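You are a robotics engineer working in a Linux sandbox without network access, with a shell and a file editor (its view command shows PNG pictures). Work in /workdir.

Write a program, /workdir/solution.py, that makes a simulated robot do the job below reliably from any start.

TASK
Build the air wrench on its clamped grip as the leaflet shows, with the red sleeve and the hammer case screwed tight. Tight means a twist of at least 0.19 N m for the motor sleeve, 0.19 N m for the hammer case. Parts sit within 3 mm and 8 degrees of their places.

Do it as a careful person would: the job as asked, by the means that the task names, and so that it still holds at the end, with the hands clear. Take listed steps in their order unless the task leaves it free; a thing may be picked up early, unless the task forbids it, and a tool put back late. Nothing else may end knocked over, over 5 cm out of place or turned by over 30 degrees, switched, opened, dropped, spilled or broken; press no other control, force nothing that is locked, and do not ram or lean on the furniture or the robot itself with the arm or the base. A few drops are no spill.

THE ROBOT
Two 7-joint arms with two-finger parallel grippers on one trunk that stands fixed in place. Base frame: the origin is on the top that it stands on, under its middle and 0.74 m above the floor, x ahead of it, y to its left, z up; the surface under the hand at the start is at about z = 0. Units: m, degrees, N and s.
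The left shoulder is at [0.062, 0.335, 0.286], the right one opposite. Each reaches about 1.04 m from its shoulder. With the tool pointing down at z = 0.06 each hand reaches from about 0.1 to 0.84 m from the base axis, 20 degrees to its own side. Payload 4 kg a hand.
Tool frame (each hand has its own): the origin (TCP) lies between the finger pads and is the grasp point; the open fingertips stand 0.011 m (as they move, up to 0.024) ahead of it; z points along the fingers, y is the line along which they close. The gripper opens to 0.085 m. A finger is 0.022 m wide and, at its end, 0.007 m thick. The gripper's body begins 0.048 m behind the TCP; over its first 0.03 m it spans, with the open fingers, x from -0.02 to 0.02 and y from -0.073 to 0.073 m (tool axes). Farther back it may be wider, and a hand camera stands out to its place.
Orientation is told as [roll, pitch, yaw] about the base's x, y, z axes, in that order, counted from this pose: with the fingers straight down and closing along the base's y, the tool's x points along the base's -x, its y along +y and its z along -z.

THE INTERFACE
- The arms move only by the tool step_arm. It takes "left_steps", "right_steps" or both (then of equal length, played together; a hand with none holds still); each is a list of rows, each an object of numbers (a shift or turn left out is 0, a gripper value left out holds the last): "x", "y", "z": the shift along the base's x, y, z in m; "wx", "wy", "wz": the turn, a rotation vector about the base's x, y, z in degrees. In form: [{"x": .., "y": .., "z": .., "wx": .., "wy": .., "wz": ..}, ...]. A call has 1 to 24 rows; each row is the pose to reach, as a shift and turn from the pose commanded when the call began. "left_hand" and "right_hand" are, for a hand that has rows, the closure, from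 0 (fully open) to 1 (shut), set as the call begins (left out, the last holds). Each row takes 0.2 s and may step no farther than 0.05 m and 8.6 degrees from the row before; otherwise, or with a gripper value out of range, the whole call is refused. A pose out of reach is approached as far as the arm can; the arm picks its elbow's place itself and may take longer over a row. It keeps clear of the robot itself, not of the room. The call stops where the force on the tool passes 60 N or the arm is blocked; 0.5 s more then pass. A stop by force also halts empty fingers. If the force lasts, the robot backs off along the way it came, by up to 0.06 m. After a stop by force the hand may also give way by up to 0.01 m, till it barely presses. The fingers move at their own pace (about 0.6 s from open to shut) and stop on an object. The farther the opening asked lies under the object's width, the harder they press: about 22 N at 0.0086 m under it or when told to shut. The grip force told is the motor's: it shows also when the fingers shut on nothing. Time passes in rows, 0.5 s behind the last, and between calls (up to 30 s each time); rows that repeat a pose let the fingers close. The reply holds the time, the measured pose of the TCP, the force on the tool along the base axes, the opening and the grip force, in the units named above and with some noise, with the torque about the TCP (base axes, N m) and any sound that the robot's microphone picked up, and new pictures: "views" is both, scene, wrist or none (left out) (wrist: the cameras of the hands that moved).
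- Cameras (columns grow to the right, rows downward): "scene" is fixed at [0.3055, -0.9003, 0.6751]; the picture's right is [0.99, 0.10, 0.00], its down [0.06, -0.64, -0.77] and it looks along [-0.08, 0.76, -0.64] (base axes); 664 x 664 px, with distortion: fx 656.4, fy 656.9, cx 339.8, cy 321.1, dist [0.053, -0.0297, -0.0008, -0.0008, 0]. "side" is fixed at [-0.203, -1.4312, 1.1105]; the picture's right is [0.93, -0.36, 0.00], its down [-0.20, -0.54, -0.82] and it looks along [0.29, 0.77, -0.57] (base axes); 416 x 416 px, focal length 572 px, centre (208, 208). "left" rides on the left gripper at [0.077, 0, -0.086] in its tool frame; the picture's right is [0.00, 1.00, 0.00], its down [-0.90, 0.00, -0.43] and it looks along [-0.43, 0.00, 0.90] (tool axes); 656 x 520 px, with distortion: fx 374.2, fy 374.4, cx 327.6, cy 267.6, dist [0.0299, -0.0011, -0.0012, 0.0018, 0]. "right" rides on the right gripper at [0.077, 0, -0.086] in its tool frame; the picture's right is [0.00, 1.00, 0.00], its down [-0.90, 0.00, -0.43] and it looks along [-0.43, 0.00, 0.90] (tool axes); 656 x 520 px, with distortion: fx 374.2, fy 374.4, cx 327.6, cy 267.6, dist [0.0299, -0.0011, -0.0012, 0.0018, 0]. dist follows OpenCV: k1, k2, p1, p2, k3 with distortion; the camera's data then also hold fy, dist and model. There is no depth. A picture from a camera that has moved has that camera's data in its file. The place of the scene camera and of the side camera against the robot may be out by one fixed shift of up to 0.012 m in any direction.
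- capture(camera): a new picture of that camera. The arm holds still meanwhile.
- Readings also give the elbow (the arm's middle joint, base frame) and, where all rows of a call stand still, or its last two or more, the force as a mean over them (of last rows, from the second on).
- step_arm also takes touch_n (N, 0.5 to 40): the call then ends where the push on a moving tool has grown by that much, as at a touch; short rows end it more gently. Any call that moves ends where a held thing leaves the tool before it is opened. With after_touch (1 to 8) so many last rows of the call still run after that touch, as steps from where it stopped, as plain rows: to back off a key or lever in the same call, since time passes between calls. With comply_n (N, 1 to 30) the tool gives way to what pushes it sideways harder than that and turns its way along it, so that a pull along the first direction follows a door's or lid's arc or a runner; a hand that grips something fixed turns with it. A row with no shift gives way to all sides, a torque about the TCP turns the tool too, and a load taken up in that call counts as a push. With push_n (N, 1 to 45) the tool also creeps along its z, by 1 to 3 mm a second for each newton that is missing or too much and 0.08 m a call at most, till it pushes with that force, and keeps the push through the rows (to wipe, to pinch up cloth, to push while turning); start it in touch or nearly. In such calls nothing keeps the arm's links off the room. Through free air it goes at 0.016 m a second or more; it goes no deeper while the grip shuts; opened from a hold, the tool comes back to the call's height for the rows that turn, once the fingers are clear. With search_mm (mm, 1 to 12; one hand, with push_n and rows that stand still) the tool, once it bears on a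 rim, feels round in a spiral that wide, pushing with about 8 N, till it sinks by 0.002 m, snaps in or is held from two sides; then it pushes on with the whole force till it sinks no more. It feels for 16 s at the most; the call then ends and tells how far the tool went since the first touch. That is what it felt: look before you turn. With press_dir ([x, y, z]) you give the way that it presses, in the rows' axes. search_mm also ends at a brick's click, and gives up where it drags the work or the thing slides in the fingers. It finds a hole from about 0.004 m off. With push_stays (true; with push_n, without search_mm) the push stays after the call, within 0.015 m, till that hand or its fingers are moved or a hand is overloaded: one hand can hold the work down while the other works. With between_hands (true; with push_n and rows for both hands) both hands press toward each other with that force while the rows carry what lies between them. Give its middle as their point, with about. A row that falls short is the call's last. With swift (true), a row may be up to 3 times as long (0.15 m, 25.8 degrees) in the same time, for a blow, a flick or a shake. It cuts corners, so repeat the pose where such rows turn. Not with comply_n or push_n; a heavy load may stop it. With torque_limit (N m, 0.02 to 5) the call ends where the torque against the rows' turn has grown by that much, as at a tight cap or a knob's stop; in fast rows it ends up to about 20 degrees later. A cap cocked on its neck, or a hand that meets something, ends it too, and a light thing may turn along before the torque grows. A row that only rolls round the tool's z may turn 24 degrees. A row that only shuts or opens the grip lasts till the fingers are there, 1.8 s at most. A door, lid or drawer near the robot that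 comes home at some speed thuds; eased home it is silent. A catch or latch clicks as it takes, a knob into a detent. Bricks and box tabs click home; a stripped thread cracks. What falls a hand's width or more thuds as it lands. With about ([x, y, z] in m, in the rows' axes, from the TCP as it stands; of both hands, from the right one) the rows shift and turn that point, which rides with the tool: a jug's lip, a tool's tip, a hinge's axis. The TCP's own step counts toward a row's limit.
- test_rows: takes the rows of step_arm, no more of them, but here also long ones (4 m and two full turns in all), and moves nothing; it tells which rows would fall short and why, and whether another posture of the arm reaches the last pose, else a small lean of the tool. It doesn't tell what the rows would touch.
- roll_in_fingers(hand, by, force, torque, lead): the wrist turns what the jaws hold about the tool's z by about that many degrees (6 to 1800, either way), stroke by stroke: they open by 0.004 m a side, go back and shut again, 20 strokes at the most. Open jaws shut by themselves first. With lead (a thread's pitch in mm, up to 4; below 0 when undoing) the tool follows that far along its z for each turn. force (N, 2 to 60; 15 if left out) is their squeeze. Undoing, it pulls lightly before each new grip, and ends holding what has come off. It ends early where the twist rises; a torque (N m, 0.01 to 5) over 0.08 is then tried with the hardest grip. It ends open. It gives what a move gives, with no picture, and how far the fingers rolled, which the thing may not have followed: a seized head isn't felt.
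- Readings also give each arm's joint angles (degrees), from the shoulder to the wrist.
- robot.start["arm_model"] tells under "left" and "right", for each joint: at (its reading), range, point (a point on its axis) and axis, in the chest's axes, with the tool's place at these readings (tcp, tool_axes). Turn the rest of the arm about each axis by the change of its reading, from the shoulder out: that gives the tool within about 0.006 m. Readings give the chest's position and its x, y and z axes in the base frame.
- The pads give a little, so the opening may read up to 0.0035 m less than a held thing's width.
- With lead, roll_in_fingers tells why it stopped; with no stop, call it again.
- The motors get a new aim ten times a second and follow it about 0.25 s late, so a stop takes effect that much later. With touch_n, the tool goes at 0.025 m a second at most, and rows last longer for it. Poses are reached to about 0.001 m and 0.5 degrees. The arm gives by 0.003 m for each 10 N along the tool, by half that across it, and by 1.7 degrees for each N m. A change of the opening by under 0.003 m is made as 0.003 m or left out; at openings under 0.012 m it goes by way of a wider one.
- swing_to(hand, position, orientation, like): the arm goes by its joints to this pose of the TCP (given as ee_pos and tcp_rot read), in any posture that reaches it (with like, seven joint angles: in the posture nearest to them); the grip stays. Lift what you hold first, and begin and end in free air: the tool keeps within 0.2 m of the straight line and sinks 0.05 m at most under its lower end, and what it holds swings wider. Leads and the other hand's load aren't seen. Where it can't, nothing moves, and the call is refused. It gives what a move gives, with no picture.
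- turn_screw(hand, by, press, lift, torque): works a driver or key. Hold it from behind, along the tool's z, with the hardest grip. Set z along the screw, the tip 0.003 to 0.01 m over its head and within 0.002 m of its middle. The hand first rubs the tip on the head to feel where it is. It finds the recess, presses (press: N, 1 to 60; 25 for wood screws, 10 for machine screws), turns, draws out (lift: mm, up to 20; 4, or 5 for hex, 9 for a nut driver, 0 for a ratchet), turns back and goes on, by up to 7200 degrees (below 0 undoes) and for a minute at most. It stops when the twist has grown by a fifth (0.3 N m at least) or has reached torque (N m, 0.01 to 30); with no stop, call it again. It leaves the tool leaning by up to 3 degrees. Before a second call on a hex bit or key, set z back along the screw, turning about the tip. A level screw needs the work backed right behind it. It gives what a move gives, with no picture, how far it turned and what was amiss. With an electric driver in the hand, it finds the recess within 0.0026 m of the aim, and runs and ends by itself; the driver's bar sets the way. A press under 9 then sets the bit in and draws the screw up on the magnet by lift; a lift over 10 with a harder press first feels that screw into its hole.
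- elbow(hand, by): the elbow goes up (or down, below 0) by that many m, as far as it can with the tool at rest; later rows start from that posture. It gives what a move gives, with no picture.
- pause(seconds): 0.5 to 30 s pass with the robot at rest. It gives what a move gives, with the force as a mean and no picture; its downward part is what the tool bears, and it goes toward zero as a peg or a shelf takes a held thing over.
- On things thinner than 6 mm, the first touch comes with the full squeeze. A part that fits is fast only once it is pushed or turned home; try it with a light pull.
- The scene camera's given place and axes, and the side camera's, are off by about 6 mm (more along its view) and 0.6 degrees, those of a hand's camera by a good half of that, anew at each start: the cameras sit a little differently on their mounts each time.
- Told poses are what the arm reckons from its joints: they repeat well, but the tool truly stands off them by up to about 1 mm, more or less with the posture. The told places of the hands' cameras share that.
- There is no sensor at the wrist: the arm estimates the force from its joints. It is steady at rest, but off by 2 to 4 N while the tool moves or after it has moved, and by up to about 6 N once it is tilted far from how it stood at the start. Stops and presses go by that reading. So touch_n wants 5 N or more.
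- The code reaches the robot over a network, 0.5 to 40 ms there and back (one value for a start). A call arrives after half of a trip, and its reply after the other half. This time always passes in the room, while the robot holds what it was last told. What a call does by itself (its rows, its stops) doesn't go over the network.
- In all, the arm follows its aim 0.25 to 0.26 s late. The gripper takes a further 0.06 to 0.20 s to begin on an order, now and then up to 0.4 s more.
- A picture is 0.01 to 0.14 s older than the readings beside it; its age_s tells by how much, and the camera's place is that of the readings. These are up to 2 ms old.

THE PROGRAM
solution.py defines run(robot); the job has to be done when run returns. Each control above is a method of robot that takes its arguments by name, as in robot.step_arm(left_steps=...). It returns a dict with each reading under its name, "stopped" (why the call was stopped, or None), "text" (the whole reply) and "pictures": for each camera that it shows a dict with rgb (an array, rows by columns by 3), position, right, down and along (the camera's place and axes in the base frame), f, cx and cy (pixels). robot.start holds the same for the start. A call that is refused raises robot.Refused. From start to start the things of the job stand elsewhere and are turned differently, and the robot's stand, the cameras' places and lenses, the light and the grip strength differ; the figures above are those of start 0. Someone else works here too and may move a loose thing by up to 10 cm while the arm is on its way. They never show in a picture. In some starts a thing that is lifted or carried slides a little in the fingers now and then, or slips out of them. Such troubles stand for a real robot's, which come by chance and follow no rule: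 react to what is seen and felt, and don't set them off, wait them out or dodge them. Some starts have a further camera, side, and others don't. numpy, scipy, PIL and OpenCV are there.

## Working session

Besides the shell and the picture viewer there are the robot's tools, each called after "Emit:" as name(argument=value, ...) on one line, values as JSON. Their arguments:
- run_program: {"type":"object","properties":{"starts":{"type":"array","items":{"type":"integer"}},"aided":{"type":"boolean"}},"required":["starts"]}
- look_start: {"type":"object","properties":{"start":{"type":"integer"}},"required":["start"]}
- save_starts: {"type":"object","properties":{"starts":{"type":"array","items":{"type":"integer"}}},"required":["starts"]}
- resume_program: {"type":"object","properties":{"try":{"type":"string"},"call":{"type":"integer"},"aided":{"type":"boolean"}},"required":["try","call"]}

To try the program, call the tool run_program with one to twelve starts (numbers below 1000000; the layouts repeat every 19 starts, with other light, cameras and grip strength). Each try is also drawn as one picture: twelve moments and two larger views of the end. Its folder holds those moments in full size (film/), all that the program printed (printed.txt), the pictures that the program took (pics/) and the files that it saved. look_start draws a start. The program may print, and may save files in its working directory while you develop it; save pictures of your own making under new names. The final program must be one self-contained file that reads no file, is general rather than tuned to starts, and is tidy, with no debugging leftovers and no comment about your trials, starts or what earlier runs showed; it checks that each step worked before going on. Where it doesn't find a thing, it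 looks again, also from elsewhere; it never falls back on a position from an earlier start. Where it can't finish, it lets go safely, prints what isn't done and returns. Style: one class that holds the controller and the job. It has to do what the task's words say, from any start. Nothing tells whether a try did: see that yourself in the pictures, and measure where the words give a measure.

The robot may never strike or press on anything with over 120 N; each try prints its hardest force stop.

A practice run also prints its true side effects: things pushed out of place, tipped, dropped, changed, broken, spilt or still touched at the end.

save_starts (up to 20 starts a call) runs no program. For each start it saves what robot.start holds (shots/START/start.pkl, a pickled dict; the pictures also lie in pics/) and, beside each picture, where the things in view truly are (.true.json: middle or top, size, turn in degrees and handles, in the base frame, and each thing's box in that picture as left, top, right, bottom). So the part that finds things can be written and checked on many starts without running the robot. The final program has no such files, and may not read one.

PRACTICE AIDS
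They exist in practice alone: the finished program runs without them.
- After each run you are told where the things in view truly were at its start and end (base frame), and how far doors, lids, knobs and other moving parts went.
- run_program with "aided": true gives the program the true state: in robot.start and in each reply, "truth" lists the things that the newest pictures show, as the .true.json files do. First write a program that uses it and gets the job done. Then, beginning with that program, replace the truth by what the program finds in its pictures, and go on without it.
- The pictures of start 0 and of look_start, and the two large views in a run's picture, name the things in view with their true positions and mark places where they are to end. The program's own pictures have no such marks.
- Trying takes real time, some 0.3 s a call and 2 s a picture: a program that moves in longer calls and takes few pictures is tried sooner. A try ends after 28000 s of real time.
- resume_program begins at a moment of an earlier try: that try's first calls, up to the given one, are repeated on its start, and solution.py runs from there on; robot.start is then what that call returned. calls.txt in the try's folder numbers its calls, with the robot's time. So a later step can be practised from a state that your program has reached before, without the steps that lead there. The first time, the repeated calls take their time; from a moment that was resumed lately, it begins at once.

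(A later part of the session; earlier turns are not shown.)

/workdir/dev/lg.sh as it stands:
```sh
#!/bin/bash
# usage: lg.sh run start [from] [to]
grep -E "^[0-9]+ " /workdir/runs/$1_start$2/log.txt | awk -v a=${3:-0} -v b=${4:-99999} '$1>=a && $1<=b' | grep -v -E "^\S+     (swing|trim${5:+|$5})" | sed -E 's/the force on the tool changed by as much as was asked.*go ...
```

```bash
cd /workdir; cat src/40_plan.py
```

```text
    # ------------------------------------------------------------- planning

    def stack(self, hand, without=None):
        """The grip and what is built on it, as this hand sees their places."""
        grip = self.grip[hand]
        built = [step for step in self.steps if step.done and step is not without]
        return [(GRIP, grip)] + [(step.sort, grip @ step.seat) for step in built]

    def heights(self, without=None, work=None):
        """The map of heights, without one part; work stands in for the grip and what is built on it."""
        if work is None:
            work = self.stack("left") if self.grip else []
        bodies = work + [(part.sort, part.T) for part in self.parts if part is not without]
        return np.maximum(self.room, relief(*(apply(T, body.skin) for body, T in bodies)))

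    @staticmethod
    def obstacles(heights, floor=0.0):
        """The heights over a floor, with growing margins (mm) around them."""
        heights = heights * (heights > floor + 0.003)
        maps = {margin: grown(heights, margin * MM) for margin in (0, 2, 5, 10, 18)}
        return record(maps=maps, coarse=cv2.dilate(maps[18], np.ones((41, 41), np.uint8)), floor=floor)

    @staticmethod
    def leaning(degrees):
        """The cost of a tool that leans so far."""
        return np.where(degrees < 58, degrees / 15 + (degrees / 55) ** 4, np.inf)

    def crowding(self, tools, fingers, obstacles):
        """How far each pose leans and how little room it leaves, coming from above; infinite where there is none."""
        lean = np.degrees(np.arccos(np.clip(-tools[:, 2, 2], -1, 1)))
        skew = abs(tools[:, 2, 1])
        cost = np.where(skew < 0.52, self.leaning(lean) - 0.8 * tools[:, 2, 0] + 8 * skew, np.inf)
        for points, penalties in ((fingers, {0: np.inf, 2: 3, 5: 1.5, 10: 0.4}),
                                  (HAND_SKIN, {5: np.inf, 10: 2, 18: 0.7})):
            live = np.flatnonzero(np.isfinite(cost))
            placed = apply(tools[live], points)
            cells = cells_of(placed)
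            for margin, penalty in penalties.items():
                under = obstacles.maps[margin][cells]
                least = np.where((under > 0) | (points is HAND_SKIN), under + 0.6 * margin * MM, obstacles.floor - MM)
                cost[live[(placed[..., 2] < least).any(1)]] += penalty
        return cost

    def strain(self, hand, tools, cost, obstacles, beside=None):
        """Adds how hard the arm reaches each pose, and one above it; infinite where it can't.

        The other hand stands at the pose beside, or else at rest.
        """
        idle = other_than(hand)
        idle = self.links(idle, self.postures(idle, (self.rest[idle] if beside is None else beside)[None])[0])[0]
        cost = cost.copy()
        for height in (0.1, 0):
            live = np.isfinite(cost)
            if live.any():
                joints, spare = self.postures(hand, shifted(tools[live], Z * height))
                links = self.links(hand, joints)
                apart = norm(links[:, :, None] - idle, axis=3).min((1, 2))
                low = (links[:, :10, 2] - 0.05 < obstacles.coarse[cells_of(links[:, :10])]).any(1)
                effort = (abs(joints[:, 6]) / 600 + np.maximum(0, 25 - spare) / 25
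                          + np.maximum(0, 25 - abs(joints[:, 5])) / 12 + np.maximum(0, 0.18 - apart) * 40)
                cost[live] += np.where((spare < 4) | (apart < 0.12) | low, np.inf, effort)
        return cost

    @staticmethod
    def way_out(tools):
        """The steepest direction in which the jaws come off a part."""
        return unit(Z - tools[..., :3, 1] * tools[..., 2:3, 1])

    def tools_for(self, part, T, grip, chosen, floor):
        """Tool poses for some grasps of a hold, with the fingertips over the floor; and which of them grip well."""
        tip = fingertip(grip.width)
        tools = T @ frame(grip.centre, grip.R[chosen])
        along = np.clip(grip.grasps[chosen, 2] * MM + np.clip(tools[:, 2, 0] / 0.7, -1, 1) * 0.006, -0.0085, 0.0085)
        tools = tools @ frame(np.c_[along, 0 * along, 0 * along + grip.depth - tip])
        lowest = (tools[:, 2, 3] + tip * tools[:, 2, 2] - 0.011 * abs(tools[:, 2, 0])
                  - (grip.width / 2 + 0.014) * abs(tools[:, 2, 1]))
        out = self.way_out(tools)
        tools = shifted(tools, out * (np.maximum(0, floor + 0.0008 - lowest) / out[:, 2].clip(0.1))[:, None])
        centre = apply(inv(tools), apply(T, grip.centre)[None])[:, 0]
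        bite = np.minimum(tip - centre[:, 2], 0.011 - abs(centre[:, 0]))
        body = np.vstack([finger_skin(grip.width + 0.006, grip.width)[::2], HAND_SKIN[HAND_SKIN[:, 2] > -0.065]])
        fouls = inside(part.sort.tubes, apply(inv(T) @ tools, body)).any(1)
        return tools, (bite > -0.0005) & ~fouls

    def picks(self, part, obstacles, holds, penalty):
        """The ways to take a part, the easiest first; penalty tells the extra cost of each pitch."""
        sort, found = part.sort, []
        poses = [part.T] + [end_for_end(sort, part.T)] * (sort.reversible and not part.sure)
        for T, grip in product(poses, holds):
            extra = penalty(abs(grip.grasps[:, 1])) + abs(grip.grasps[:, 2]) / 6
            chosen = np.flatnonzero(np.isfinite(extra) & (T[2, :3] @ grip.R[..., 2].T < -0.54)
                                    & (abs(T[2, :3] @ grip.R[..., 1].T) < 0.52))
            if not len(chosen):
                continue
            tools, sound = self.tools_for(part, T, grip, chosen, points_of(part)[:, 2].min())
            openings = np.clip(grip.width + np.array([0.013, 0.008, 0.0045]), 0.013, 0.085)
            costs = np.array([self.crowding(tools, finger_skin(opening, grip.width), obstacles) + tightness
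                              for opening, tightness in zip(openings, (0, 0.8, 2))])
            overhang = norm((apply(T, grip.centre) - middle_of(part))[:2]) / 0.008
            base = np.where(sound, costs.min(0) + extra[chosen] + overhang, np.inf)
            for hand in HANDS:
                cost = self.strain(hand, tools, base, obstacles) + self.reluctance(hand)
                for failed_hand, R in part.failures:
                    cost += 4 * (failed_hand == hand) * (np.einsum("nij,ij->n", tools[:, :3, :3], R) > 2.8)
                found += [record(hand=hand, T=inv(tools[k]) @ T, offset=inv(part.T) @ tools[k], hold=grip,
                                 grasp=grip.grasps[chosen[k]], opening=openings[costs[:, k].argmin()],
                                 cost=cost[k], sure=part.sure, target=None) for k in np.flatnonzero(np.isfinite(cost))]
        return sorted(found, key=lambda pick: pick.cost)

    def best_seat(self, held, step, obstacles):
        """Of the turns in which a held part may go in, the easiest: its cost and the turn."""
        turns = spin(np.arange(0, 360, step.sort.period or 10))
        local = shifted(step.seat, Z * (step.free - step.seat[2, 3])) @ turns @ inv(held.T)
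        across = np.degrees(np.arccos(np.clip(abs(local[:, 0, 1]), 0, 1)))
        fits = (across < step.across + 3) & (norm(local[:, :2, 3], axis=1) >= step.outside)
        tools = self.grip[held.hand] @ local
        width = held.hold.width
        cost = self.crowding(tools, finger_skin(width + 0.008, width), obstacles) + across / 30 * (step.across < 90)
        cost = self.strain(held.hand, tools, np.where(fits, cost, np.inf), obstacles)
        return cost.min(), turns[cost.argmin()]

    def direct_pick(self, part, step, scene):
        """The easiest pick from which the part can go straight in, if there is one."""
        seats, best = {}, record(cost=np.inf)
        for pick in self.picks(part, scene.bench, step.sort.holds[:1],
                               lambda pitch: np.where(np.isin(pitch, step.pitches), 0, np.inf)):
            if pick.cost < best.cost and not (step.lead and pick.grasp[2]):
                key = pick.hand, pick.grasp[0] % (step.sort.period or 10), *pick.grasp[1:]
                if key not in seats:
                    seats[key] = self.best_seat(pick, step, scene.grip)[0]
                pick.cost += seats[key]
                best = min(best, pick, key=lambda option: option.cost)
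        return best if np.isfinite(best.cost) else None

    def free_places(self, held, sort, way, obstacles):
        """Poses in which a held part can be set down on the open bench, the easiest first."""
        hand, width = held.hand, held.hold.width
        room = cv2.distanceTransform((obstacles.maps[0] == 0).astype(np.uint8), cv2.DIST_L2, 3) * CELL
        spots = np.mgrid[0.12:0.56:0.02, -0.46:0.47:0.02].reshape(2, -1).T
        room = room[cells_of(spots)] - norm(apply(way.T, sort.skin)[:, :2], axis=1).max()
        reach, to_work = (norm(spots - point[:2], axis=1) for point in (self.arm[hand].shoulder, self.grip[hand][:, 3]))
        merit = (30 * np.minimum(room, 0.07) - 6 * np.maximum(abs(reach - 0.42), 0.08) - 3 * abs(to_work - 0.17)
                 - 10 * np.maximum(0, 0.24 - spots[:, 0]))
        merit[(room < 0.012) | (to_work < 0.11)] = -np.inf
        rolled = way.T @ spin(np.arange(0, 360, 360 if way.ring else 5 if sort.rolls else 90))
        skews = abs((rolled @ inv(held.T))[:, 2, 1])
        rolled = rolled[skews < skews.min() + 0.02]
        rolled = shifted(rolled, -np.outer(apply(rolled, sort.skin)[..., 2].min(1), Z))
        poses, merits = [], []
        while len(merits) < 8 and np.isfinite(merit.max()):
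            spot = spots[merit.argmax()]
            poses.append(np.vstack([frame([*spot, self.bench]) @ spin(yaw) @ rolled for yaw in range(0, 360, 20)]))
            merits.append(np.full(len(poses[-1]), merit.max()))
            merit[norm(spots - spot, axis=1) < 0.07] = -np.inf
        if not poses:
            return []
        poses = np.vstack(poses)
        tools = poses @ inv(held.T)
        cost = self.crowding(tools, finger_skin(min(0.085, width + 0.008), width), obstacles) - np.concatenate(merits)
        cost = self.strain(hand, tools, cost, obstacles)
        return [loose_part(sort, poses[k], laid_out=True, sure=held.sure)
                for k in np.argsort(cost) if np.isfinite(cost[k])]

    @staticmethod
    def stations(sort):
        """The ways in which a part is set down, from the nearest to its seat to the farthest."""
        return [min(ways, key=lambda way: way.tilt) for tilt in (0, 90, 180)
                for ways in [[way for way in sort.ways if abs(way.tilt - tilt) < 30]] if ways]

    def transfer(self, part, way, scene, sequel):
        """A pick that takes a part to rest in this way on the open bench, where its sequel is easiest."""
        tried = set()
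        for pick in self.picks(part, scene.bench, part.sort.holds, lambda pitch: self.leaning(abs(pitch - way.tilt))):
            key = pick.hand, pick.hold.identity, pick.grasp[1]
            if len(tried) < 8 and key not in tried:
                tried.add(key)
                least = np.inf
                for rank, target in enumerate(self.free_places(pick, part.sort, way, scene.open)[:40:5]):
                    following = sequel(target) if least > 3 + 0.3 * rank else None
                    if following and following.cost + 0.3 * rank < least:
                        least, pick.target = following.cost + 0.3 * rank, target
                if pick.target:
                    return pick
        return None

    def plan(self, part, step, scene, stops):
        """A pick after which the part goes in with so many stops on the bench; its target is the first stop."""
        if not stops:
            return self.direct_pick(part, step, scene)
        later = record(bench=scene.open, open=scene.open, grip=scene.grip)
        return self.transfer(part, self.stations(part.sort)[stops - 1], scene,
                             lambda target: self.plan(target, step, later, stops - 1))

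    def scene_for(self, part):
        heights = self.heights(part)
        return record(bench=self.obstacles(heights, points_of(part)[:, 2].min()),
                      open=self.obstacles(heights, self.bench),
                      grip=self.obstacles(self.heights(part, self.stack("left")[:1]) * self.off_axis()))

    def off_axis(self):
        """The map's cells that the work doesn't cover."""
        return 1 - around(self.grip["left"][:3, 3], 0.033)

    def best_plan(self, part, step):
        """The plan with the fewest stops, unless one more stop is much easier."""
        scene, best = self.scene_for(part), None
        for stops in range(len(self.stations(part.sort)) + 1):
            if best and (best.cost < 9 + 3 * stops or part.laid_out and len(part.failures) < 2):
                break
            pick = self.plan(part, step, scene, stops)
            if pick:
                pick.cost += 3 * stops
                best = pick if not best or pick.cost < best.cost else best
        return best

    def clearing(self, part):
        """A pick that takes a part out of the way, if there is one."""
        scene = self.scene_for(part)
        picks = (self.transfer(part, way, scene, lambda _: record(cost=0)) for way in self.stations(part.sort))
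        return next(filter(None, picks), None)
```

```bash
cd /workdir; sed -n 1,330p src/50_job.py
```

```text
    # ------------------------------------------------------- getting to know

    def survey(self):
        """Pictures of the whole bench, by one hand after the other."""
        views = []
        for hand in sorted(HANDS, key=lambda hand: abs(self.aim[hand][1, 3])):
            self.park(hand)
        for hand, (outer, inner) in (("left", (0.26, 0.03)), ("right", (-0.42, -0.2))):
            for x, y, pitch in ((0.51, outer, -20), (0.51, inner, -20), (0.34, inner, 0), (0.34, outer, 0)):
                self.travel(hand, self.station(x, y, pitch=pitch), 0.085 if self.width(hand) < 0.08 else None)
                views.append(self.look(hand))
            self.find_pads(hand, views[-4:])
        return views

    def calibrate(self, hand, grip):
        """Looks at the grip from three rolls of the hand, to fit both its place and the camera's mount."""
        outward = bearing_of(grip[:3, 3] - self.arm[hand].shoulder) + 180
        views = []
        for roll in (-110, 0, 110):
            self.travel(hand, frame(grip[:3, 3] + [0, 0, 0.14], turn(Z, outward + roll) @ DOWN))
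            views.append(self.look(hand))
        grip, residual = self.fit_mount(hand, views, grip)
        self.log("calibrated", hand, grip[:3, 3] / MM, rotvec(grip[:3, :3]), residual)  #D
        if residual > 0.48:
            raise InterruptedError(f"the {hand} camera can't make out the grip")
        self.grip[hand] = frame(grip[:3, 3]) @ spin(bearing_of(grip[:3, 0]))

    def stand_in(self, views):
        """Where one camera is too bright to tell colours, views of its side of the bench by the other."""
        glare = {hand: np.mean([view.soft.max(2) > 250 for view in views if view.hand == hand]) for hand in HANDS}
        worse = max(HANDS, key=glare.get)
        self.dazzled = worse if glare[worse] > 0.22 + glare[other_than(worse)] else None
        self.log("glare", glare["left"], glare["right"])  #D
        sides = {"left": (0.05, 0.28), "right": (-0.18, -0.38), None: ()}
        return [view for y in sides[self.dazzled] for view in self.look_around(np.array([0.31, y, 0]))]

    def reluctance(self, hand):
        """The cost of calling on a hand that is at rest or sees badly."""
        return 0.3 * (hand in self.parked) + 3 * (hand == self.dazzled)

    def take_stock(self, views):
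        self.parts = []
        self.map_room(views)
        self.room[self.room < 0.03] = 0
        self.find_parts(views, around(self.grip["left"][:3, 3], 0.62))
        self.map_room(views)
        places = [y for y in (0.5, 0.44, 0.38, 0.32) if (self.room * around([0.3, y], 0.17)).max() < 0.95]
        self.rest["left"] = self.station(0.4, max(places, default=0.26))
        self.parked.discard("left")
        self.log("stock", [sort.name for sort in self.wanted()])  #D

    def get_ready(self):
        views = self.survey()
        grip = self.find_grip(views)
        if grip is None:
            raise InterruptedError("the grip is not to be seen")
        self.grip = {hand: grip for hand in HANDS}
        self.take_stock(views)
        for hand in ("right", "left"):
            self.calibrate(hand, grip)
        self.take_stock(views + self.stand_in(views))
        return True

    def viewpoints(self, spot, leans, distance):
        """Tool poses that point at a spot from all sides, their cost, and the obstacles that it is judged by."""
        yaws, leans = np.array(list(product(range(0, 360, 15), leans))).T
        tools = frame(spot, turn(Z, yaws) @ turn(Y, leans) @ DOWN) @ frame(-Z * distance)
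        obstacles = self.obstacles(self.heights() + 0.02)
        return tools, self.crowding(tools, finger_skin(0.085, 0.085), obstacles), obstacles

    def look_around(self, spot):
        """Views of a spot from two or three sides."""
        tools, cost, obstacles = self.viewpoints(spot, (0, 15, 30, -15), 0.2 - min(0.08, spot[2]))
        costs = {hand: self.strain(hand, tools, cost, obstacles) + 2 * self.reluctance(hand) for hand in HANDS}
        hand = min(HANDS, key=lambda hand: np.sort(costs[hand])[:32].clip(None, 12).sum())
        cost, eyes, views = costs[hand], (tools @ self.mount[hand])[:, :3, 3], []
        while len(views) < 3 and np.isfinite(cost.min()):
            best = cost.argmin()
            cost[norm(eyes - eyes[best], axis=1) < 0.09] = np.inf
            self.travel(hand, tools[best], 0.085 if self.width(hand) < 0.08 else None)
            views.append(self.look(hand))
        return views

    def seek(self, needed):
        """Looks for what is missing where it was last, and for a needed sort on all of the bench."""
        if self.trail is not None:
            self.traces.update({sort.name: self.trail for sort in self.wanted()})
        start = self.traces.get(needed.name, self.grip["left"][:3, 3]) if self.trail is None else self.trail
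        spots = np.mgrid[0.14:0.7:0.17, -0.6:0.61:0.17, :1].reshape(3, -1).T
        spots = sorted(spots[self.room[cells_of(spots)] < 0.2], key=lambda spot: norm(spot - start))
        for spot in [start * [1, 1, 0]] + spots:
            self.log("SEEK", [sort.name for sort in self.wanted()], np.array(spot) / MM)  #D
            self.limit()  #D
            views = self.look_around(spot)
            if views:
                self.verify(views, spot)
                self.find_parts(views, around(spot, 0.19), tumbled=True)
            if any(part.sort is needed for part in self.parts):
                break
        self.trail = None

    def verify(self, views, spot):
        """Strikes off the parts near a spot that these views show not to be where they were."""
        for part in [part for part in self.parts if norm(middle_of(part) - spot) < 0.15]:
            middle = middle_of(part)
            others = [(p.sort, p.T) for p in self.parts if p is not part] + self.stack("left")
            showing = [view for view in self.views_of(views, middle) if self.in_sight(view, middle[None], others)[0]]
            if len(showing) > 1 and self.settle(part, showing, 0.002, self.turns_for(part, 4))[1] < 0.15:
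                self.log("  GONE", part.sort.name, middle / MM)  #D
                self.parts.remove(part)

    def strike_off(self, part, reason):
        """Gives up a part's known place, so that it is looked for anew."""
        self.parts = [other for other in self.parts if other is not part]
        self.phantoms.append(part)
        self.trail = middle_of(part)
        raise InterruptedError(f"the {part.sort.name} {reason}")

    # -------------------------------------------------------------- picking

    def refresh(self, hand, part):
        """Measures a part again from close by, more widely if it isn't quite there; how far it has rolled."""
        views, score, before = [self.look(hand)], 0.0, part.T
        for span, within, gain, least in ((0.004, 10, 0, 0.19), (0.016, 25, 0.08, 0.27), (0.003, 90, 0.015, 0.19)):
            if score < 0.36 or within == 90 and upright(part) and part.sort.period:
                turns = self.turns_for(part, within if upright(part) else within % 90)
                T, merit = self.settle(part, views, span, turns)
                self.log("  seen" if within == 10 else "  wider", part.sort.name, merit, (T[:3, 3] - before[:3, 3]) / MM, rotvec(T[:3, :3] @ before[:3, :3].T))  #D
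                if merit > max(score + gain, least):
                    part.T, score = T, merit
        if not score:
            self.strike_off(part, "is not where it was")
        return 0 if upright(part) else rotvec(before[:3, :3].T @ part.T[:3, :3])[2]

    def approach(self, part, pick):
        """Brings the open jaws round a part, as it is seen from close by; the tool's pose for the grasp."""
        hand, planned = pick.hand, part.T @ pick.offset
        out = self.way_out(planned)
        tips = apply(planned, finger_skin(pick.opening, pick.hold.width))
        above = (points_of(part) @ out).max() - (tips @ out).min() + 0.004
        grazes = tips[:, 2].min() < points_of(part)[:, 2].min() + 0.0015
        part.failures.append((hand, planned[:3, :3]))
        self.travel(hand, shifted(planned, out * above + Z * 0.022), pick.opening)
        roll = self.refresh(hand, part)
        tool = part.T @ spin(-roll) @ pick.offset
        twist = max(norm(rotvec(tool[:3, :3] @ planned[:3, :3].T)), 0 if pick.target else abs(roll))
        if norm((tool - planned)[:3, 3]) > 0.007 or twist > 14:
            part.failures.pop()
            raise InterruptedError(f"the {part.sort.name} has moved")
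        self.move(hand, shifted(tool, out * above), 0.01)
        self.trim(hand, shifted(tool, out * above), 0.0006)
        touched = self.nudge(hand, -out * (above - 0.003 * grazes), stride=0.005, touch_n=10)
        if grazes and not touched and self.nudge(hand, -out * 0.006, stride=0.001, touch_n=7):
            self.nudge(hand, out * 0.0005)
        self.log("  at", (self.pose(hand)[:3, 3] - tool[:3, 3]) / MM, grazes, touched)  #D
        if (self.pose(hand)[:3, 3] - tool[:3, 3]) @ out > 0.003:
            self.trail = middle_of(part)
            raise InterruptedError(f"the fingers met something at the {part.sort.name}")
        return tool

    def take(self, part, pick):
        """Grips a part and lifts it. A lying vane may turn out to be held by its faces, not its edges, or so round."""
        hand, sort, grip = pick.hand, part.sort, pick.hold
        tool = self.approach(part, pick)
        T = inv(tool) @ part.T @ pick.offset @ pick.T
        self.nudge(hand, 0, opening=0)
        if pick.target:
            pick.target.T = pick.target.T @ inv(pick.T) @ T
            if sort is VANE and grip in sort.holds[:2] and (self.width(hand) < 0.007) != (grip.width < 0.007):
                grip, T, pick.target.T = sort.holds[grip is sort.holds[0]], T @ spin(90), pick.target.T @ spin(90)
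        slack = inv(self.pose(hand)) @ tool
        T = frame(slack[:3, 3] * [1, 0, 1], turn(Y, rotvec(slack[:3, :3])[1])) @ T
        self.log("  shut", self.width(hand) / MM, slack[:3, 3] / MM, np.array(self.state[hand + "_ft_force"]))  #D
        if not -min(0.003, 0.7 * grip.width) < self.width(hand) - grip.width < 0.0025:
            self.strike_off(part, "is not between the fingers")
        self.parts.remove(part)
        self.held = record(hand=hand, sort=sort, T=T, hold=grip, sure=part.sure, pivot=apply(T, grip.centre))
        if self.nudge(hand, Z * 0.03, stride=0.005, touch_n=20):
            self.nudge(hand, Z * (tool[2, 3] - self.aim[hand][2, 3]))
            self.let_go()
            self.strike_off(part, "doesn't come up")
        self.drill()  #D

    def limit(self):  #D
        if self.state["time"] > 4500: raise RuntimeError("dev time limit")  #D
  #D
    def drill(self):  #D
        import os, random  #D
        start, held = int(("0" + os.getcwd().split("_start")[-1]) if "_start" in os.getcwd() else 0), self.held  #D
        k = sum(s.done for s in self.steps); rng = random.Random(start * 100 + k); self.drilled = getattr(self, "drilled", set())  #D
        if 1000 <= start < 2000 and k not in self.drilled and rng.random() < 0.45:  #D
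            self.drilled.add(k); hand = held.hand; self.held = None  #D
            self.nudge(hand, Z * rng.uniform(0.0, 0.07) + Z * 0.03 * (held.sort is VANE), stride=0.02)  #D
            a = rng.uniform(0, 6.28); by = np.array([math.cos(a), math.sin(a), 0.8]) * rng.uniform(0.005, 0.04)  #D
            self.log("DRILL", held.sort.name)  #D
            self.nudge(hand, by, stride=0.012, opening=max(0.013, held.hold.width + 0.006)); self.nudge(hand, 0, opening=0)  #D
            self.held = held; self.check_hold()  #D

    def let_go(self):
        held, self.held = self.held, None
        self.nudge(held.hand, 0, opening=max(0.013, held.hold.width + 0.008))

    def measure_held(self, views):
        """Finds out whether the part has slid or pivoted in the fingers; how well the pictures bear that out.

        The first view is the holding hand's own, which alone tells only the larger changes, and none of a slim part.
        """
        held, sort, alone = self.held, self.held.sort, len(views) == 1
        if alone and sort.radius < 0.0085:
            return 1.0
        tool = views[0].tool
        T, jaws, pivot = tool @ held.T, tool[:3, 1], apply(tool, held.pivot)
        along = T[:3, 2] if abs(T[:3, 2] @ jaws) < 0.5 else tool[:3, 2]
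        along = unit(along - jaws * (along @ jaws))
        axes, roll = np.c_[np.cross(jaws, along), jaws, along], 2 * bool(sort.period)
        best = self.score(sort, self.fit(sort, T, views, [0.0004, 0.0002, 0.0004, 0.1, 0.7, roll], axes=axes)[0], views)
        least, spread = best + (0.05 if alone else -0.02), [0.0005 if alone else 0.0015, 0.0002, 0.0015, 0.1, 3, roll]
        first = best  #D
        near = product(np.outer((0, 2, 4, 7), unit(jaws * jaws[2] - Z)), (0, -5, 5, -10, 10, -16, 16))
        far = product(np.outer(range(-12, 13, 4), along), range(-36, 37, 6))
        for trials in (near, far):
            for slide, degrees in trials:
                trial = shifted(turned(T, turn(jaws, degrees), pivot), slide * MM)
                trial = self.fit(sort, trial, views, spread, (3, 2, 1.5), axes)[0]
                score = self.score(sort, trial, views)
                merit = score - abs(degrees) * (0.002 if alone else 0.0005)
                if merit > least:
                    best, least, held.T = score, merit, inv(tool) @ trial
            if best > (0.17 if alone else 0.27):
                break
        self.log("  held", first, len(views))  #D
        if not np.allclose(tool @ held.T, T): self.log("  SLID", best, axes.T @ (apply(tool @ held.T @ inv(T), pivot) - pivot) / MM, axes.T @ rotvec((tool @ held.T)[:3, :3] @ T[:3, :3].T))  #D
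        return best

    def set_down(self, target):
        """Lowers the held part till it rests on the bench, and lets it go."""
        hand = self.held.hand
        self.travel(hand, shifted(target.T @ inv(self.held.T), Z * 0.035))
        self.measure_held([self.look(hand)])
        tool = target.T @ inv(self.held.T)
        self.move(hand, shifted(tool, Z * 0.025), 0.01)
        if not self.nudge(hand, -Z * 0.018, stride=0.005, touch_n=9):
            self.nudge(hand, -Z * 0.018, stride=0.0015, touch_n=7)
        self.log("  down", self.state["stopped"] is not None, (self.pose(hand)[:3, 3] - tool[:3, 3]) / MM, np.array(self.state[hand + "_ft_force"]))  #D
        self.let_go()
        self.parts.append(target)
        self.nudge(hand, Z * (points_of(target)[:, 2].max() + 0.005), stride=0.012)

    def put_away(self):
        """Sets what the hand holds down on the open bench."""
        held, obstacles = self.held, self.obstacles(self.heights(), self.bench)
        for way in self.stations(held.sort) + held.sort.leanings:
            for target in self.free_places(held, held.sort, way, obstacles)[:1]:
                self.set_down(target)
                return
        raise RuntimeError(f"there is no place for the {held.sort.name}")

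    def choose(self, step):
        """The part to take next and how: one for this step, or else one that is in its way."""
        if self.trail is not None or not any(part.sort is step.sort for part in self.parts):
            self.seek(step.sort)
        parts = [part for part in self.parts if part.sort is step.sort]
        if not parts:
            doubted, self.phantoms = any(phantom.sort is step.sort for phantom in self.phantoms), []
            raise (InterruptedError if doubted else RuntimeError)(f"the {step.sort.name} is nowhere to be seen")
        options = [(part, pick) for part in parts for pick in [self.best_plan(part, step)] if pick]
        if options:
            return min(options, key=lambda option: option[1].cost)
        if self.phantoms_at(parts[0]):
            places = np.array([middle_of(parts[0]), self.grip["left"][:3, 3]])[:, :2]
            nearness = [(norm(middle_of(part)[:2] - places, axis=1).min() - part.sort.radius, part)
                        for part in self.parts if part not in parts and not part.laid_out]
            for distance, part in sorted(nearness, key=lambda pair: pair[0])[:4]:
                pick = distance < 0.12 and self.clearing(part)
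                if pick:
                    return part, pick
        self.strike_off(parts[0], "can't be reached")

    def make_room(self):
        """Moves off a part that the growing work would shut in; whether there is none left."""
        grip = self.grip["left"]
        for part in self.parts:
            if norm((middle_of(part) - grip[:3, 3])[:2]) < 0.1 + part.sort.radius and not part.laid_out:
                last = max(k for k, step in enumerate(self.steps) if step.sort is part.sort)
                work = [(GRIP, grip)] + [(step.sort, grip @ step.seat) for step in self.steps[:last]]
                obstacles = self.obstacles(self.heights(part, work), self.bench)
                picks = self.picks(part, obstacles, part.sort.holds[:1], np.zeros_like)
                pick = (not picks or picks[0].cost > 3) and self.clearing(part)
                if pick:
                    self.carry_out(part, pick, None)
                    return False
        return True

    # ------------------------------------------------------------- building

    def level(self):
        """How high the held part stands in the grip's frame."""
        return (inv(self.grip[self.held.hand]) @ self.pose(self.held.hand) @ self.held.T)[2, 3]

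    def sight(self, view, step):
        """Measures the part that the next one goes into; how far it stands from where it was taken to be."""
        host, hand = step.host, self.held.hand
        body, T = (host.sort, self.grip[hand] @ host.seat) if host else (GRIP, self.grip[hand])
        screens = self.stack(hand, host)[not host:] + [(self.held.sort, self.pose(hand) @ self.held.T)]
        turns = step.rides and view.hand == hand
        spread = [0.001, 0.001, 0, 0, 0, 3 * turns] if view.hand == hand else [0.002, 0.002, 0.002, 0, 0, 0]
        found, match = self.fit(body, T, [view], spread, (4, 3, 2, 1.5, 1.5), screens=screens)
        self.log("  sight", match, (found[:3, 3] - T[:3, 3]) / MM, rotvec(found[:3, :3] @ T[:3, :3].T))  #D
        if match < 0.25:
            return np.zeros(3)
        for other in self.steps * turns:
            if other is host or other.rides and other.host is host:
                other.seat = spin(rotvec(found[:3, :3] @ T[:3, :3].T)[2]) @ other.seat
        return found[:3, 3] - T[:3, 3]

    def watch(self, step, offset):
        """The other hand's view of the held part from the side, if it can get one, in the holding hand's terms."""
        holder, hand = self.held.hand, other_than(self.held.hand)
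        tool = self.pose(holder)
        spot = apply(tool @ self.held.T, Z * self.held.sort.height / 3)
        tools, cost, obstacles = self.viewpoints(spot, (-55, -45, -35, 45, 55), 0.16)
        squint = 1 - abs(unit((tools @ self.mount[hand])[:, :3, 3] - spot) @ tool[:3, 1])
        apart = self.distance_to(holder, apply(tools, HAND_SKIN[::2])).min(1) > 0.104
        cost = self.strain(hand, tools, np.where(apart & (squint < 0.55), cost + 14 * squint, np.inf), obstacles, tool)
        self.log("  watch", cost.min(), squint[cost.argmin()])  #D
        if not np.isfinite(cost.min()):
            return []
        self.cross(hand, tools[cost.argmin()], 0.085 if self.width(hand) < 0.08 else None)
        view = self.look(hand)
        self.park(hand)
```

```bash
cd /workdir; sed -n 331,600p src/50_job.py
```

```text
        view.tool = self.grip[holder] @ inv(self.grip[hand]) @ view.tool
        view.tool = shifted(view.tool, offset - self.sight(view, step))
        return [view]

    def line_up(self, step, doubtful):
        """Brings the held part over its place and measures both, in doubt from the side too; the seat's pose."""
        held, hand = self.held, self.held.hand
        obstacles = self.obstacles(self.heights(None, self.stack("left")[:1]) * self.off_axis())
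        for _ in range(3):
            cost, symmetry = self.best_seat(held, step, obstacles)
            if not np.isfinite(cost):
                break
            before, seat = held.T, self.grip[hand] @ step.seat @ symmetry
            self.travel(hand, shifted(seat, Z * (step.entry + 0.025 - step.seat[2, 3])) @ inv(held.T))
            views = [self.look(hand)]
            offset = self.sight(views[0], step)
            if doubtful or self.measure_held(views) < 0.17:
                held.T = before
                if self.measure_held(views + self.watch(step, offset)) < 0.1:
                    break
            if norm(rotvec(held.T[:3, :3] @ before[:3, :3].T)) < 8:
                return shifted(self.grip[hand] @ step.seat @ symmetry, offset)
        raise InterruptedError(f"the {held.sort.name} sits awry in the fingers")

    def feel(self, hand):
        """Presses down and feels round for the way in."""
        self.state = self.robot.step_arm(**{hand + "_steps": [{"z": 0.0}] * 3}, push_n=10, search_mm=2.5,
                                         press_dir=[0, 0, -1])
        self.aim[hand] = self.pose(hand)
        self.log("  search", self.level() / MM, self.state["stopped"], self.state["text"][-100:])  #D
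        self.check_hold()

    def feed(self, step, seat):
        """Lowers the held part into its place, feeling for the way where it meets an edge; whether it got there."""
        hand, slanting = self.held.hand, abs(self.held.T[2, 2]) < 0.9
        tool = shifted(seat, Z * (step.entry - step.seat[2, 3])) @ inv(self.held.T)
        self.move(hand, shifted(tool, Z * 0.006), 0.008)
        self.trim(hand, tool, 0.0003)
        for twist in (0, 0, 4, -8) if step.sort.period else (0, 0, 0):
            if twist:
                self.move(hand, shifted(turned(self.aim[hand], turn(Z, twist), seat[:3, 3]), Z * 0.002))
            self.nudge(hand, -Z * (self.level() - step.free + 0.004 * step.bears), stride=0.003, touch_n=8)
            self.log("  in", self.state["stopped"] is not None, self.level() / MM, "want", step.free / MM, (self.pose(hand)[:2, 3] - tool[:2, 3]) / MM, np.array(self.state[hand + "_ft_force"]))  #D
            if slanting and self.level() > step.entry - 0.008:
                break
            if self.level() > step.free + 0.0025:
                self.look(hand)  #D
                self.feel(hand)
            if self.level() < step.free + 0.0025:
                if not step.bears and self.level() < step.free - 0.001:
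                    self.nudge(hand, Z * (step.free - self.level()), stride=0.003)
                return True
        return False

    def roll(self, hand, by, lead, **options):
        """Turns what the jaws hold along its thread; the turns made, and whether the twist rose to what is asked."""
        self.state = self.robot.roll_in_fingers(hand=hand, by=by, force=15, lead=lead, **options)
        self.aim[hand] = self.pose(hand)
        self.log("  screw", self.pose(hand)[2, 3] / MM, self.state["stopped"], self.state["fingers rolled"], [v for k, v in self.state.items() if "sound" in k])  #D
        return abs(self.state["fingers rolled"]) / 360, "torque asked for" in (self.state["stopped"] or "")

    def comes_off(self, held, place):
        """Grips a part again at the place where it was let go, and tries it with a light pull."""
        self.move(held.hand, frame(place, self.aim[held.hand][:3, :3]), 0.003, touch_n=10)
        self.nudge(held.hand, 0, opening=0)
        self.held = held
        if not self.nudge(held.hand, Z * 0.015, stride=0.002, touch_n=12):
            return True
        self.move(held.hand, frame(place, self.aim[held.hand][:3, :3]), 0.003)
        self.let_go()
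        return False

    def screw(self, step):
        """Screws the held part down till the twist is well over what is asked, after all the turns of its thread.

        A part that comes tight too soon is undone. One that its thread doesn't take is the wrong way round.
        """
        held, hand, total = self.held, self.held.hand, 0
        place, sunk = self.aim[hand][:3, 3], self.level() < step.free - 0.0015
        self.held = None
        for call in range(5):
            turns, tight = self.roll(hand, 1800, step.lead, torque=TIGHT)
            total += turns
            if tight and total * step.lead * MM > 0.7 * (step.free - step.seat[2, 3]):
                return
            if tight:
                self.roll(hand, -360 * total - 90, -step.lead)
            if (tight or sunk or call) and self.comes_off(held, place):
                self.draw_out(step)
                if held.sort.reversible and not tight:
                    held.T, held.sure = end_for_end(held.sort, held.T), True
                raise InterruptedError(f"the thread doesn't take the {held.sort.name}")
        raise RuntimeError(f"the {held.sort.name} doesn't come tight")

    def twist_test(self, hand, step):  #D
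        import os  #D
        if not os.getcwd().endswith("900001"): return  #D
        self.nudge(hand, 0, opening=0); A = self.aim[hand]; axis = self.grip[hand][:3, 3]  #D
        for k in (0, 0, 0.3, 0.6, 0.9, 1.2, 1.6, 2, 3, 4, 6, 9, 12):  #D
            self.move(hand, turned(A, turn(Z, k), A[:3, 3])); r = self.robot.pause(seconds=0.6); self.state = {**self.state, **r}  #D
            self.log("  TWIST", step.sort.name, k, "%.2f" % rotvec(self.pose(hand)[:3, :3] @ A[:3, :3].T)[2], self.state[hand + "_wrist_torque"])  #D
        self.roll(hand, 90, step.lead, torque=TIGHT)  #D
  #D
    def draw_out(self, step):
        self.nudge(self.held.hand, Z * (step.entry + 0.025 - self.level()), stride=0.005, touch_n=25)

    def top_of(self, step):
        return apply(self.grip["left"] @ step.seat, Z * step.sort.height)

    def colour_on_top(self, sort, T, views, screens):
        """The share of a part's top face that shows its colour, and not a dark hole."""
        way, radius = sort.ways[0], norm(sort.skin[:, :2], axis=1) / MM
        on_top = (sort.skin[:, 2] > sort.height - 1e-5) & (radius < way.ring[0]) & (radius > way.ring[1])
        top, shown, seen = apply(T, sort.skin[on_top]), 0, 5
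        for view in views:
            lit = view.soft.max(2) > 0.4 * np.median(view.soft)
            coloured = self.material(view, [*way.material.split(), "wood"]) & lit
            clear, coloured = (sample(image, self.project(view, top)[None], cv2.INTER_NEAREST)[0]
                               * self.in_sight(view, top, screens) for image in (view.clear, coloured & view.clear))
            shown, seen = shown + coloured.sum(), seen + clear.sum()
        return shown / seen

    def proud(self, step, views, least):
        """How far a part stands over its seat in these views; None if they don't show it with this score."""
        if not views:
            return None
        seat, screens = self.grip[views[0].hand] @ step.seat, self.stack(views[0].hand, step)
        rises = np.arange(-2, 32) * MM
        trials = [self.align(step.sort, shifted(seat, Z * rise), views, 0.0008, 0.0004, screens) for rise in rises]
        scores = np.array([score for _, score in trials])
        raised = scores.max() > max(scores[:5].max() + 0.05, 0.26)
        best = scores.argmax() if raised else scores[:5].argmax()
        colour = step.bears or self.colour_on_top(step.sort, trials[best][0], views, screens)
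        self.log("  check", scores[:5].max(), rises[scores[:5].argmax()] / MM, "else", scores[6:].max(), rises[6 + scores[6:].argmax()] / MM, "colour", colour)  #D
        return rises[best] * raised if scores[best] > least and colour > 0.1 else None

    def back_off(self, hand):
        """Raises the hand over the work and opens it."""
        top = max(0.1, *(self.top_of(step)[2] for step in self.steps if step.done))
        self.nudge(hand, Z * max(0.02, top + 0.05 - self.aim[hand][2, 3]), stride=0.012)
        self.nudge(hand, 0, opening=max(0.05, self.width(hand)))

    def glance(self, hand):
        """Two views of the work from over it."""
        first = self.look(hand)
        across = self.aim[hand][:3, 1] * [1, 1, 0]
        self.nudge(hand, across * math.copysign(0.045, across @ ([0.4, 0, 0] - self.aim[hand][:3, 3])), stride=0.025)
        return [first, self.look(hand)]

    def press(self, hand, step, rise, tool):
        """Presses a part home with the fingertips, from over the pose in which the tool let it go."""
        opening = max(0.0, step.sort.holds[0].width - 0.011)
        top = self.top_of(step)[2] + fingertip(opening)
        self.move(hand, frame([*tool[:2, 3], top + rise + 0.015], tool[:3, :3]), 0.01, opening)
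        self.nudge(hand, -Z * (rise + 0.018), stride=0.002, touch_n=8)
        self.log("  PRESS", rise / MM, (self.pose(hand)[2, 3] - top) / MM)  #D
        self.back_off(hand)

    def confirm(self, hand, step, tool):
        """Sees that a part that was let go sits; one that stands proud is pressed home, or else is loose again.

        One that was felt to go in but can't be made out there counts as seated, unless it is seen to lie about.
        """
        rise = self.proud(step, self.glance(hand), 0.17)
        if rise and step.pitches == (0,):
            self.press(hand, step, rise, tool)
            rise = self.proud(step, self.glance(hand), 0.17)
        if rise == 0:
            return
        views, known = self.look_around(self.top_of(step)), len(self.parts)
        rise = self.proud(step, views, 0.17)
        step.done = rise == 0
        if rise:
            self.parts.append(loose_part(step.sort, shifted(self.grip[hand] @ step.seat, Z * rise)))
        elif rise is None and views:
            self.find_parts(views, around(self.top_of(step), 0.19), tumbled=True)
            self.parts[known:] = [part for part in self.parts[known:] if part.sort is step.sort and part.score > 0.33]
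        step.done = len(self.parts) == known
        if not step.done:
            raise InterruptedError(f"the {step.sort.name} doesn't sit in its place")

    def insert(self, step):
        """Builds the held part in, and sees that it sits."""
        hand = self.held.hand
        for attempt in range(3):
            if self.feed(step, self.line_up(step, attempt or step.pitches != (0,))):
                break
            self.draw_out(step)
        else:
            raise InterruptedError(f"the {step.sort.name} doesn't go in")
        if step.lead:
            self.screw(step)
            self.twist_test(hand, step)  #D
        else:
            self.let_go()
        step.done, tool = True, self.aim[hand]
        self.back_off(hand)
        if not step.lead:
            self.confirm(hand, step, tool)

    def carry_out(self, part, pick, step):
        self.log("PICK", part.sort.name, math.degrees(math.acos(np.clip(part.T[2, 2], -1, 1))), middle_of(part) / MM, pick.hand, pick.hold.width / MM, pick.grasp, pick.cost, pick.opening / MM, pick.target and middle_of(pick.target) / MM)  #D
        self.take(part, pick)
        if pick.target:
            self.set_down(pick.target)
        else:
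            self.insert(step)

    def advance(self, step):
        """One pick towards a step, unless its part has dropped into its place; whether the step is done."""
        self.limit()  #D
        top = self.top_of(step)
        if not (step.done or step.lead or self.trail is None) and norm((self.trail - top)[:2]) < 0.012:
            if self.proud(step, self.look_around(top), 0.28) == 0:
                step.done, self.trail = True, None
        if not step.done:
            self.carry_out(*self.choose(step), step)
        return step.done

    def recover(self):
        """After a mishap: the hands go up, an empty one opening first, and what is still held is put down."""
        for hand in HANDS:
            if hand not in self.parked:
                if not (self.held and self.held.hand == hand) and self.width(hand) < 0.08:
                    closure = max(0.0, 0.85 - self.width(hand) / 0.085)
                    self.state = self.robot.step_arm(**{hand + "_steps": [{"z": 0.0}], hand + "_hand": closure})
                if self.aim[hand][2, 3] < 0.26:
                    self.nudge(hand, Z * 0.04, stride=0.01)
        if self.held:
            self.put_away()

    def persist(self, action, attempts):
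        """Repeats an action, recovering from each mishap, till it tells that it is done."""
        mishap = None
        for _ in range(attempts):
            try:
                if mishap:
                    self.recover()
                    mishap = None
                if action():
                    return
            except (InterruptedError, self.robot.Refused) as trouble:
                mishap = trouble
                self.log("MISHAP", mishap)  #D
                print("Trying again:", mishap)
        raise RuntimeError(str(mishap or "no attempt led anywhere"))

    def withdraw(self):
        for hand in sorted(HANDS, key=lambda hand: hand in self.parked):
            self.park(hand)
        return True

    def build(self):
        try:
            self.persist(self.get_ready, 3)
            self.persist(self.make_room, 12)
            for step in self.steps:
                self.persist(lambda: self.advance(step), 24)
        except RuntimeError as reason:
            self.log("FAILED", reason)  #D
            left = ", ".join(step.sort.name for step in self.steps if not step.done)
            print(f"Gave up: {reason}. Not built in: {left}.")
        try:
            self.persist(lambda: self.put_away() if self.held else self.withdraw(), 4)
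        except RuntimeError as reason:
            print("The hands are not clear:", reason)


def run(robot):
    Builder(robot).build()
```

```bash
cd /workdir; ./lg.sh 017 1010 1650 2500 | cut -c1-260 | tail -50; echo ------; ./lg.sh 017 1005 200 480 | cut -c1-220 | grep -v "swing\|trim" | tail -70
```

```text
------bash: ./lg.sh: No such file or directory
bash: ./lg.sh: No such file or directory
```

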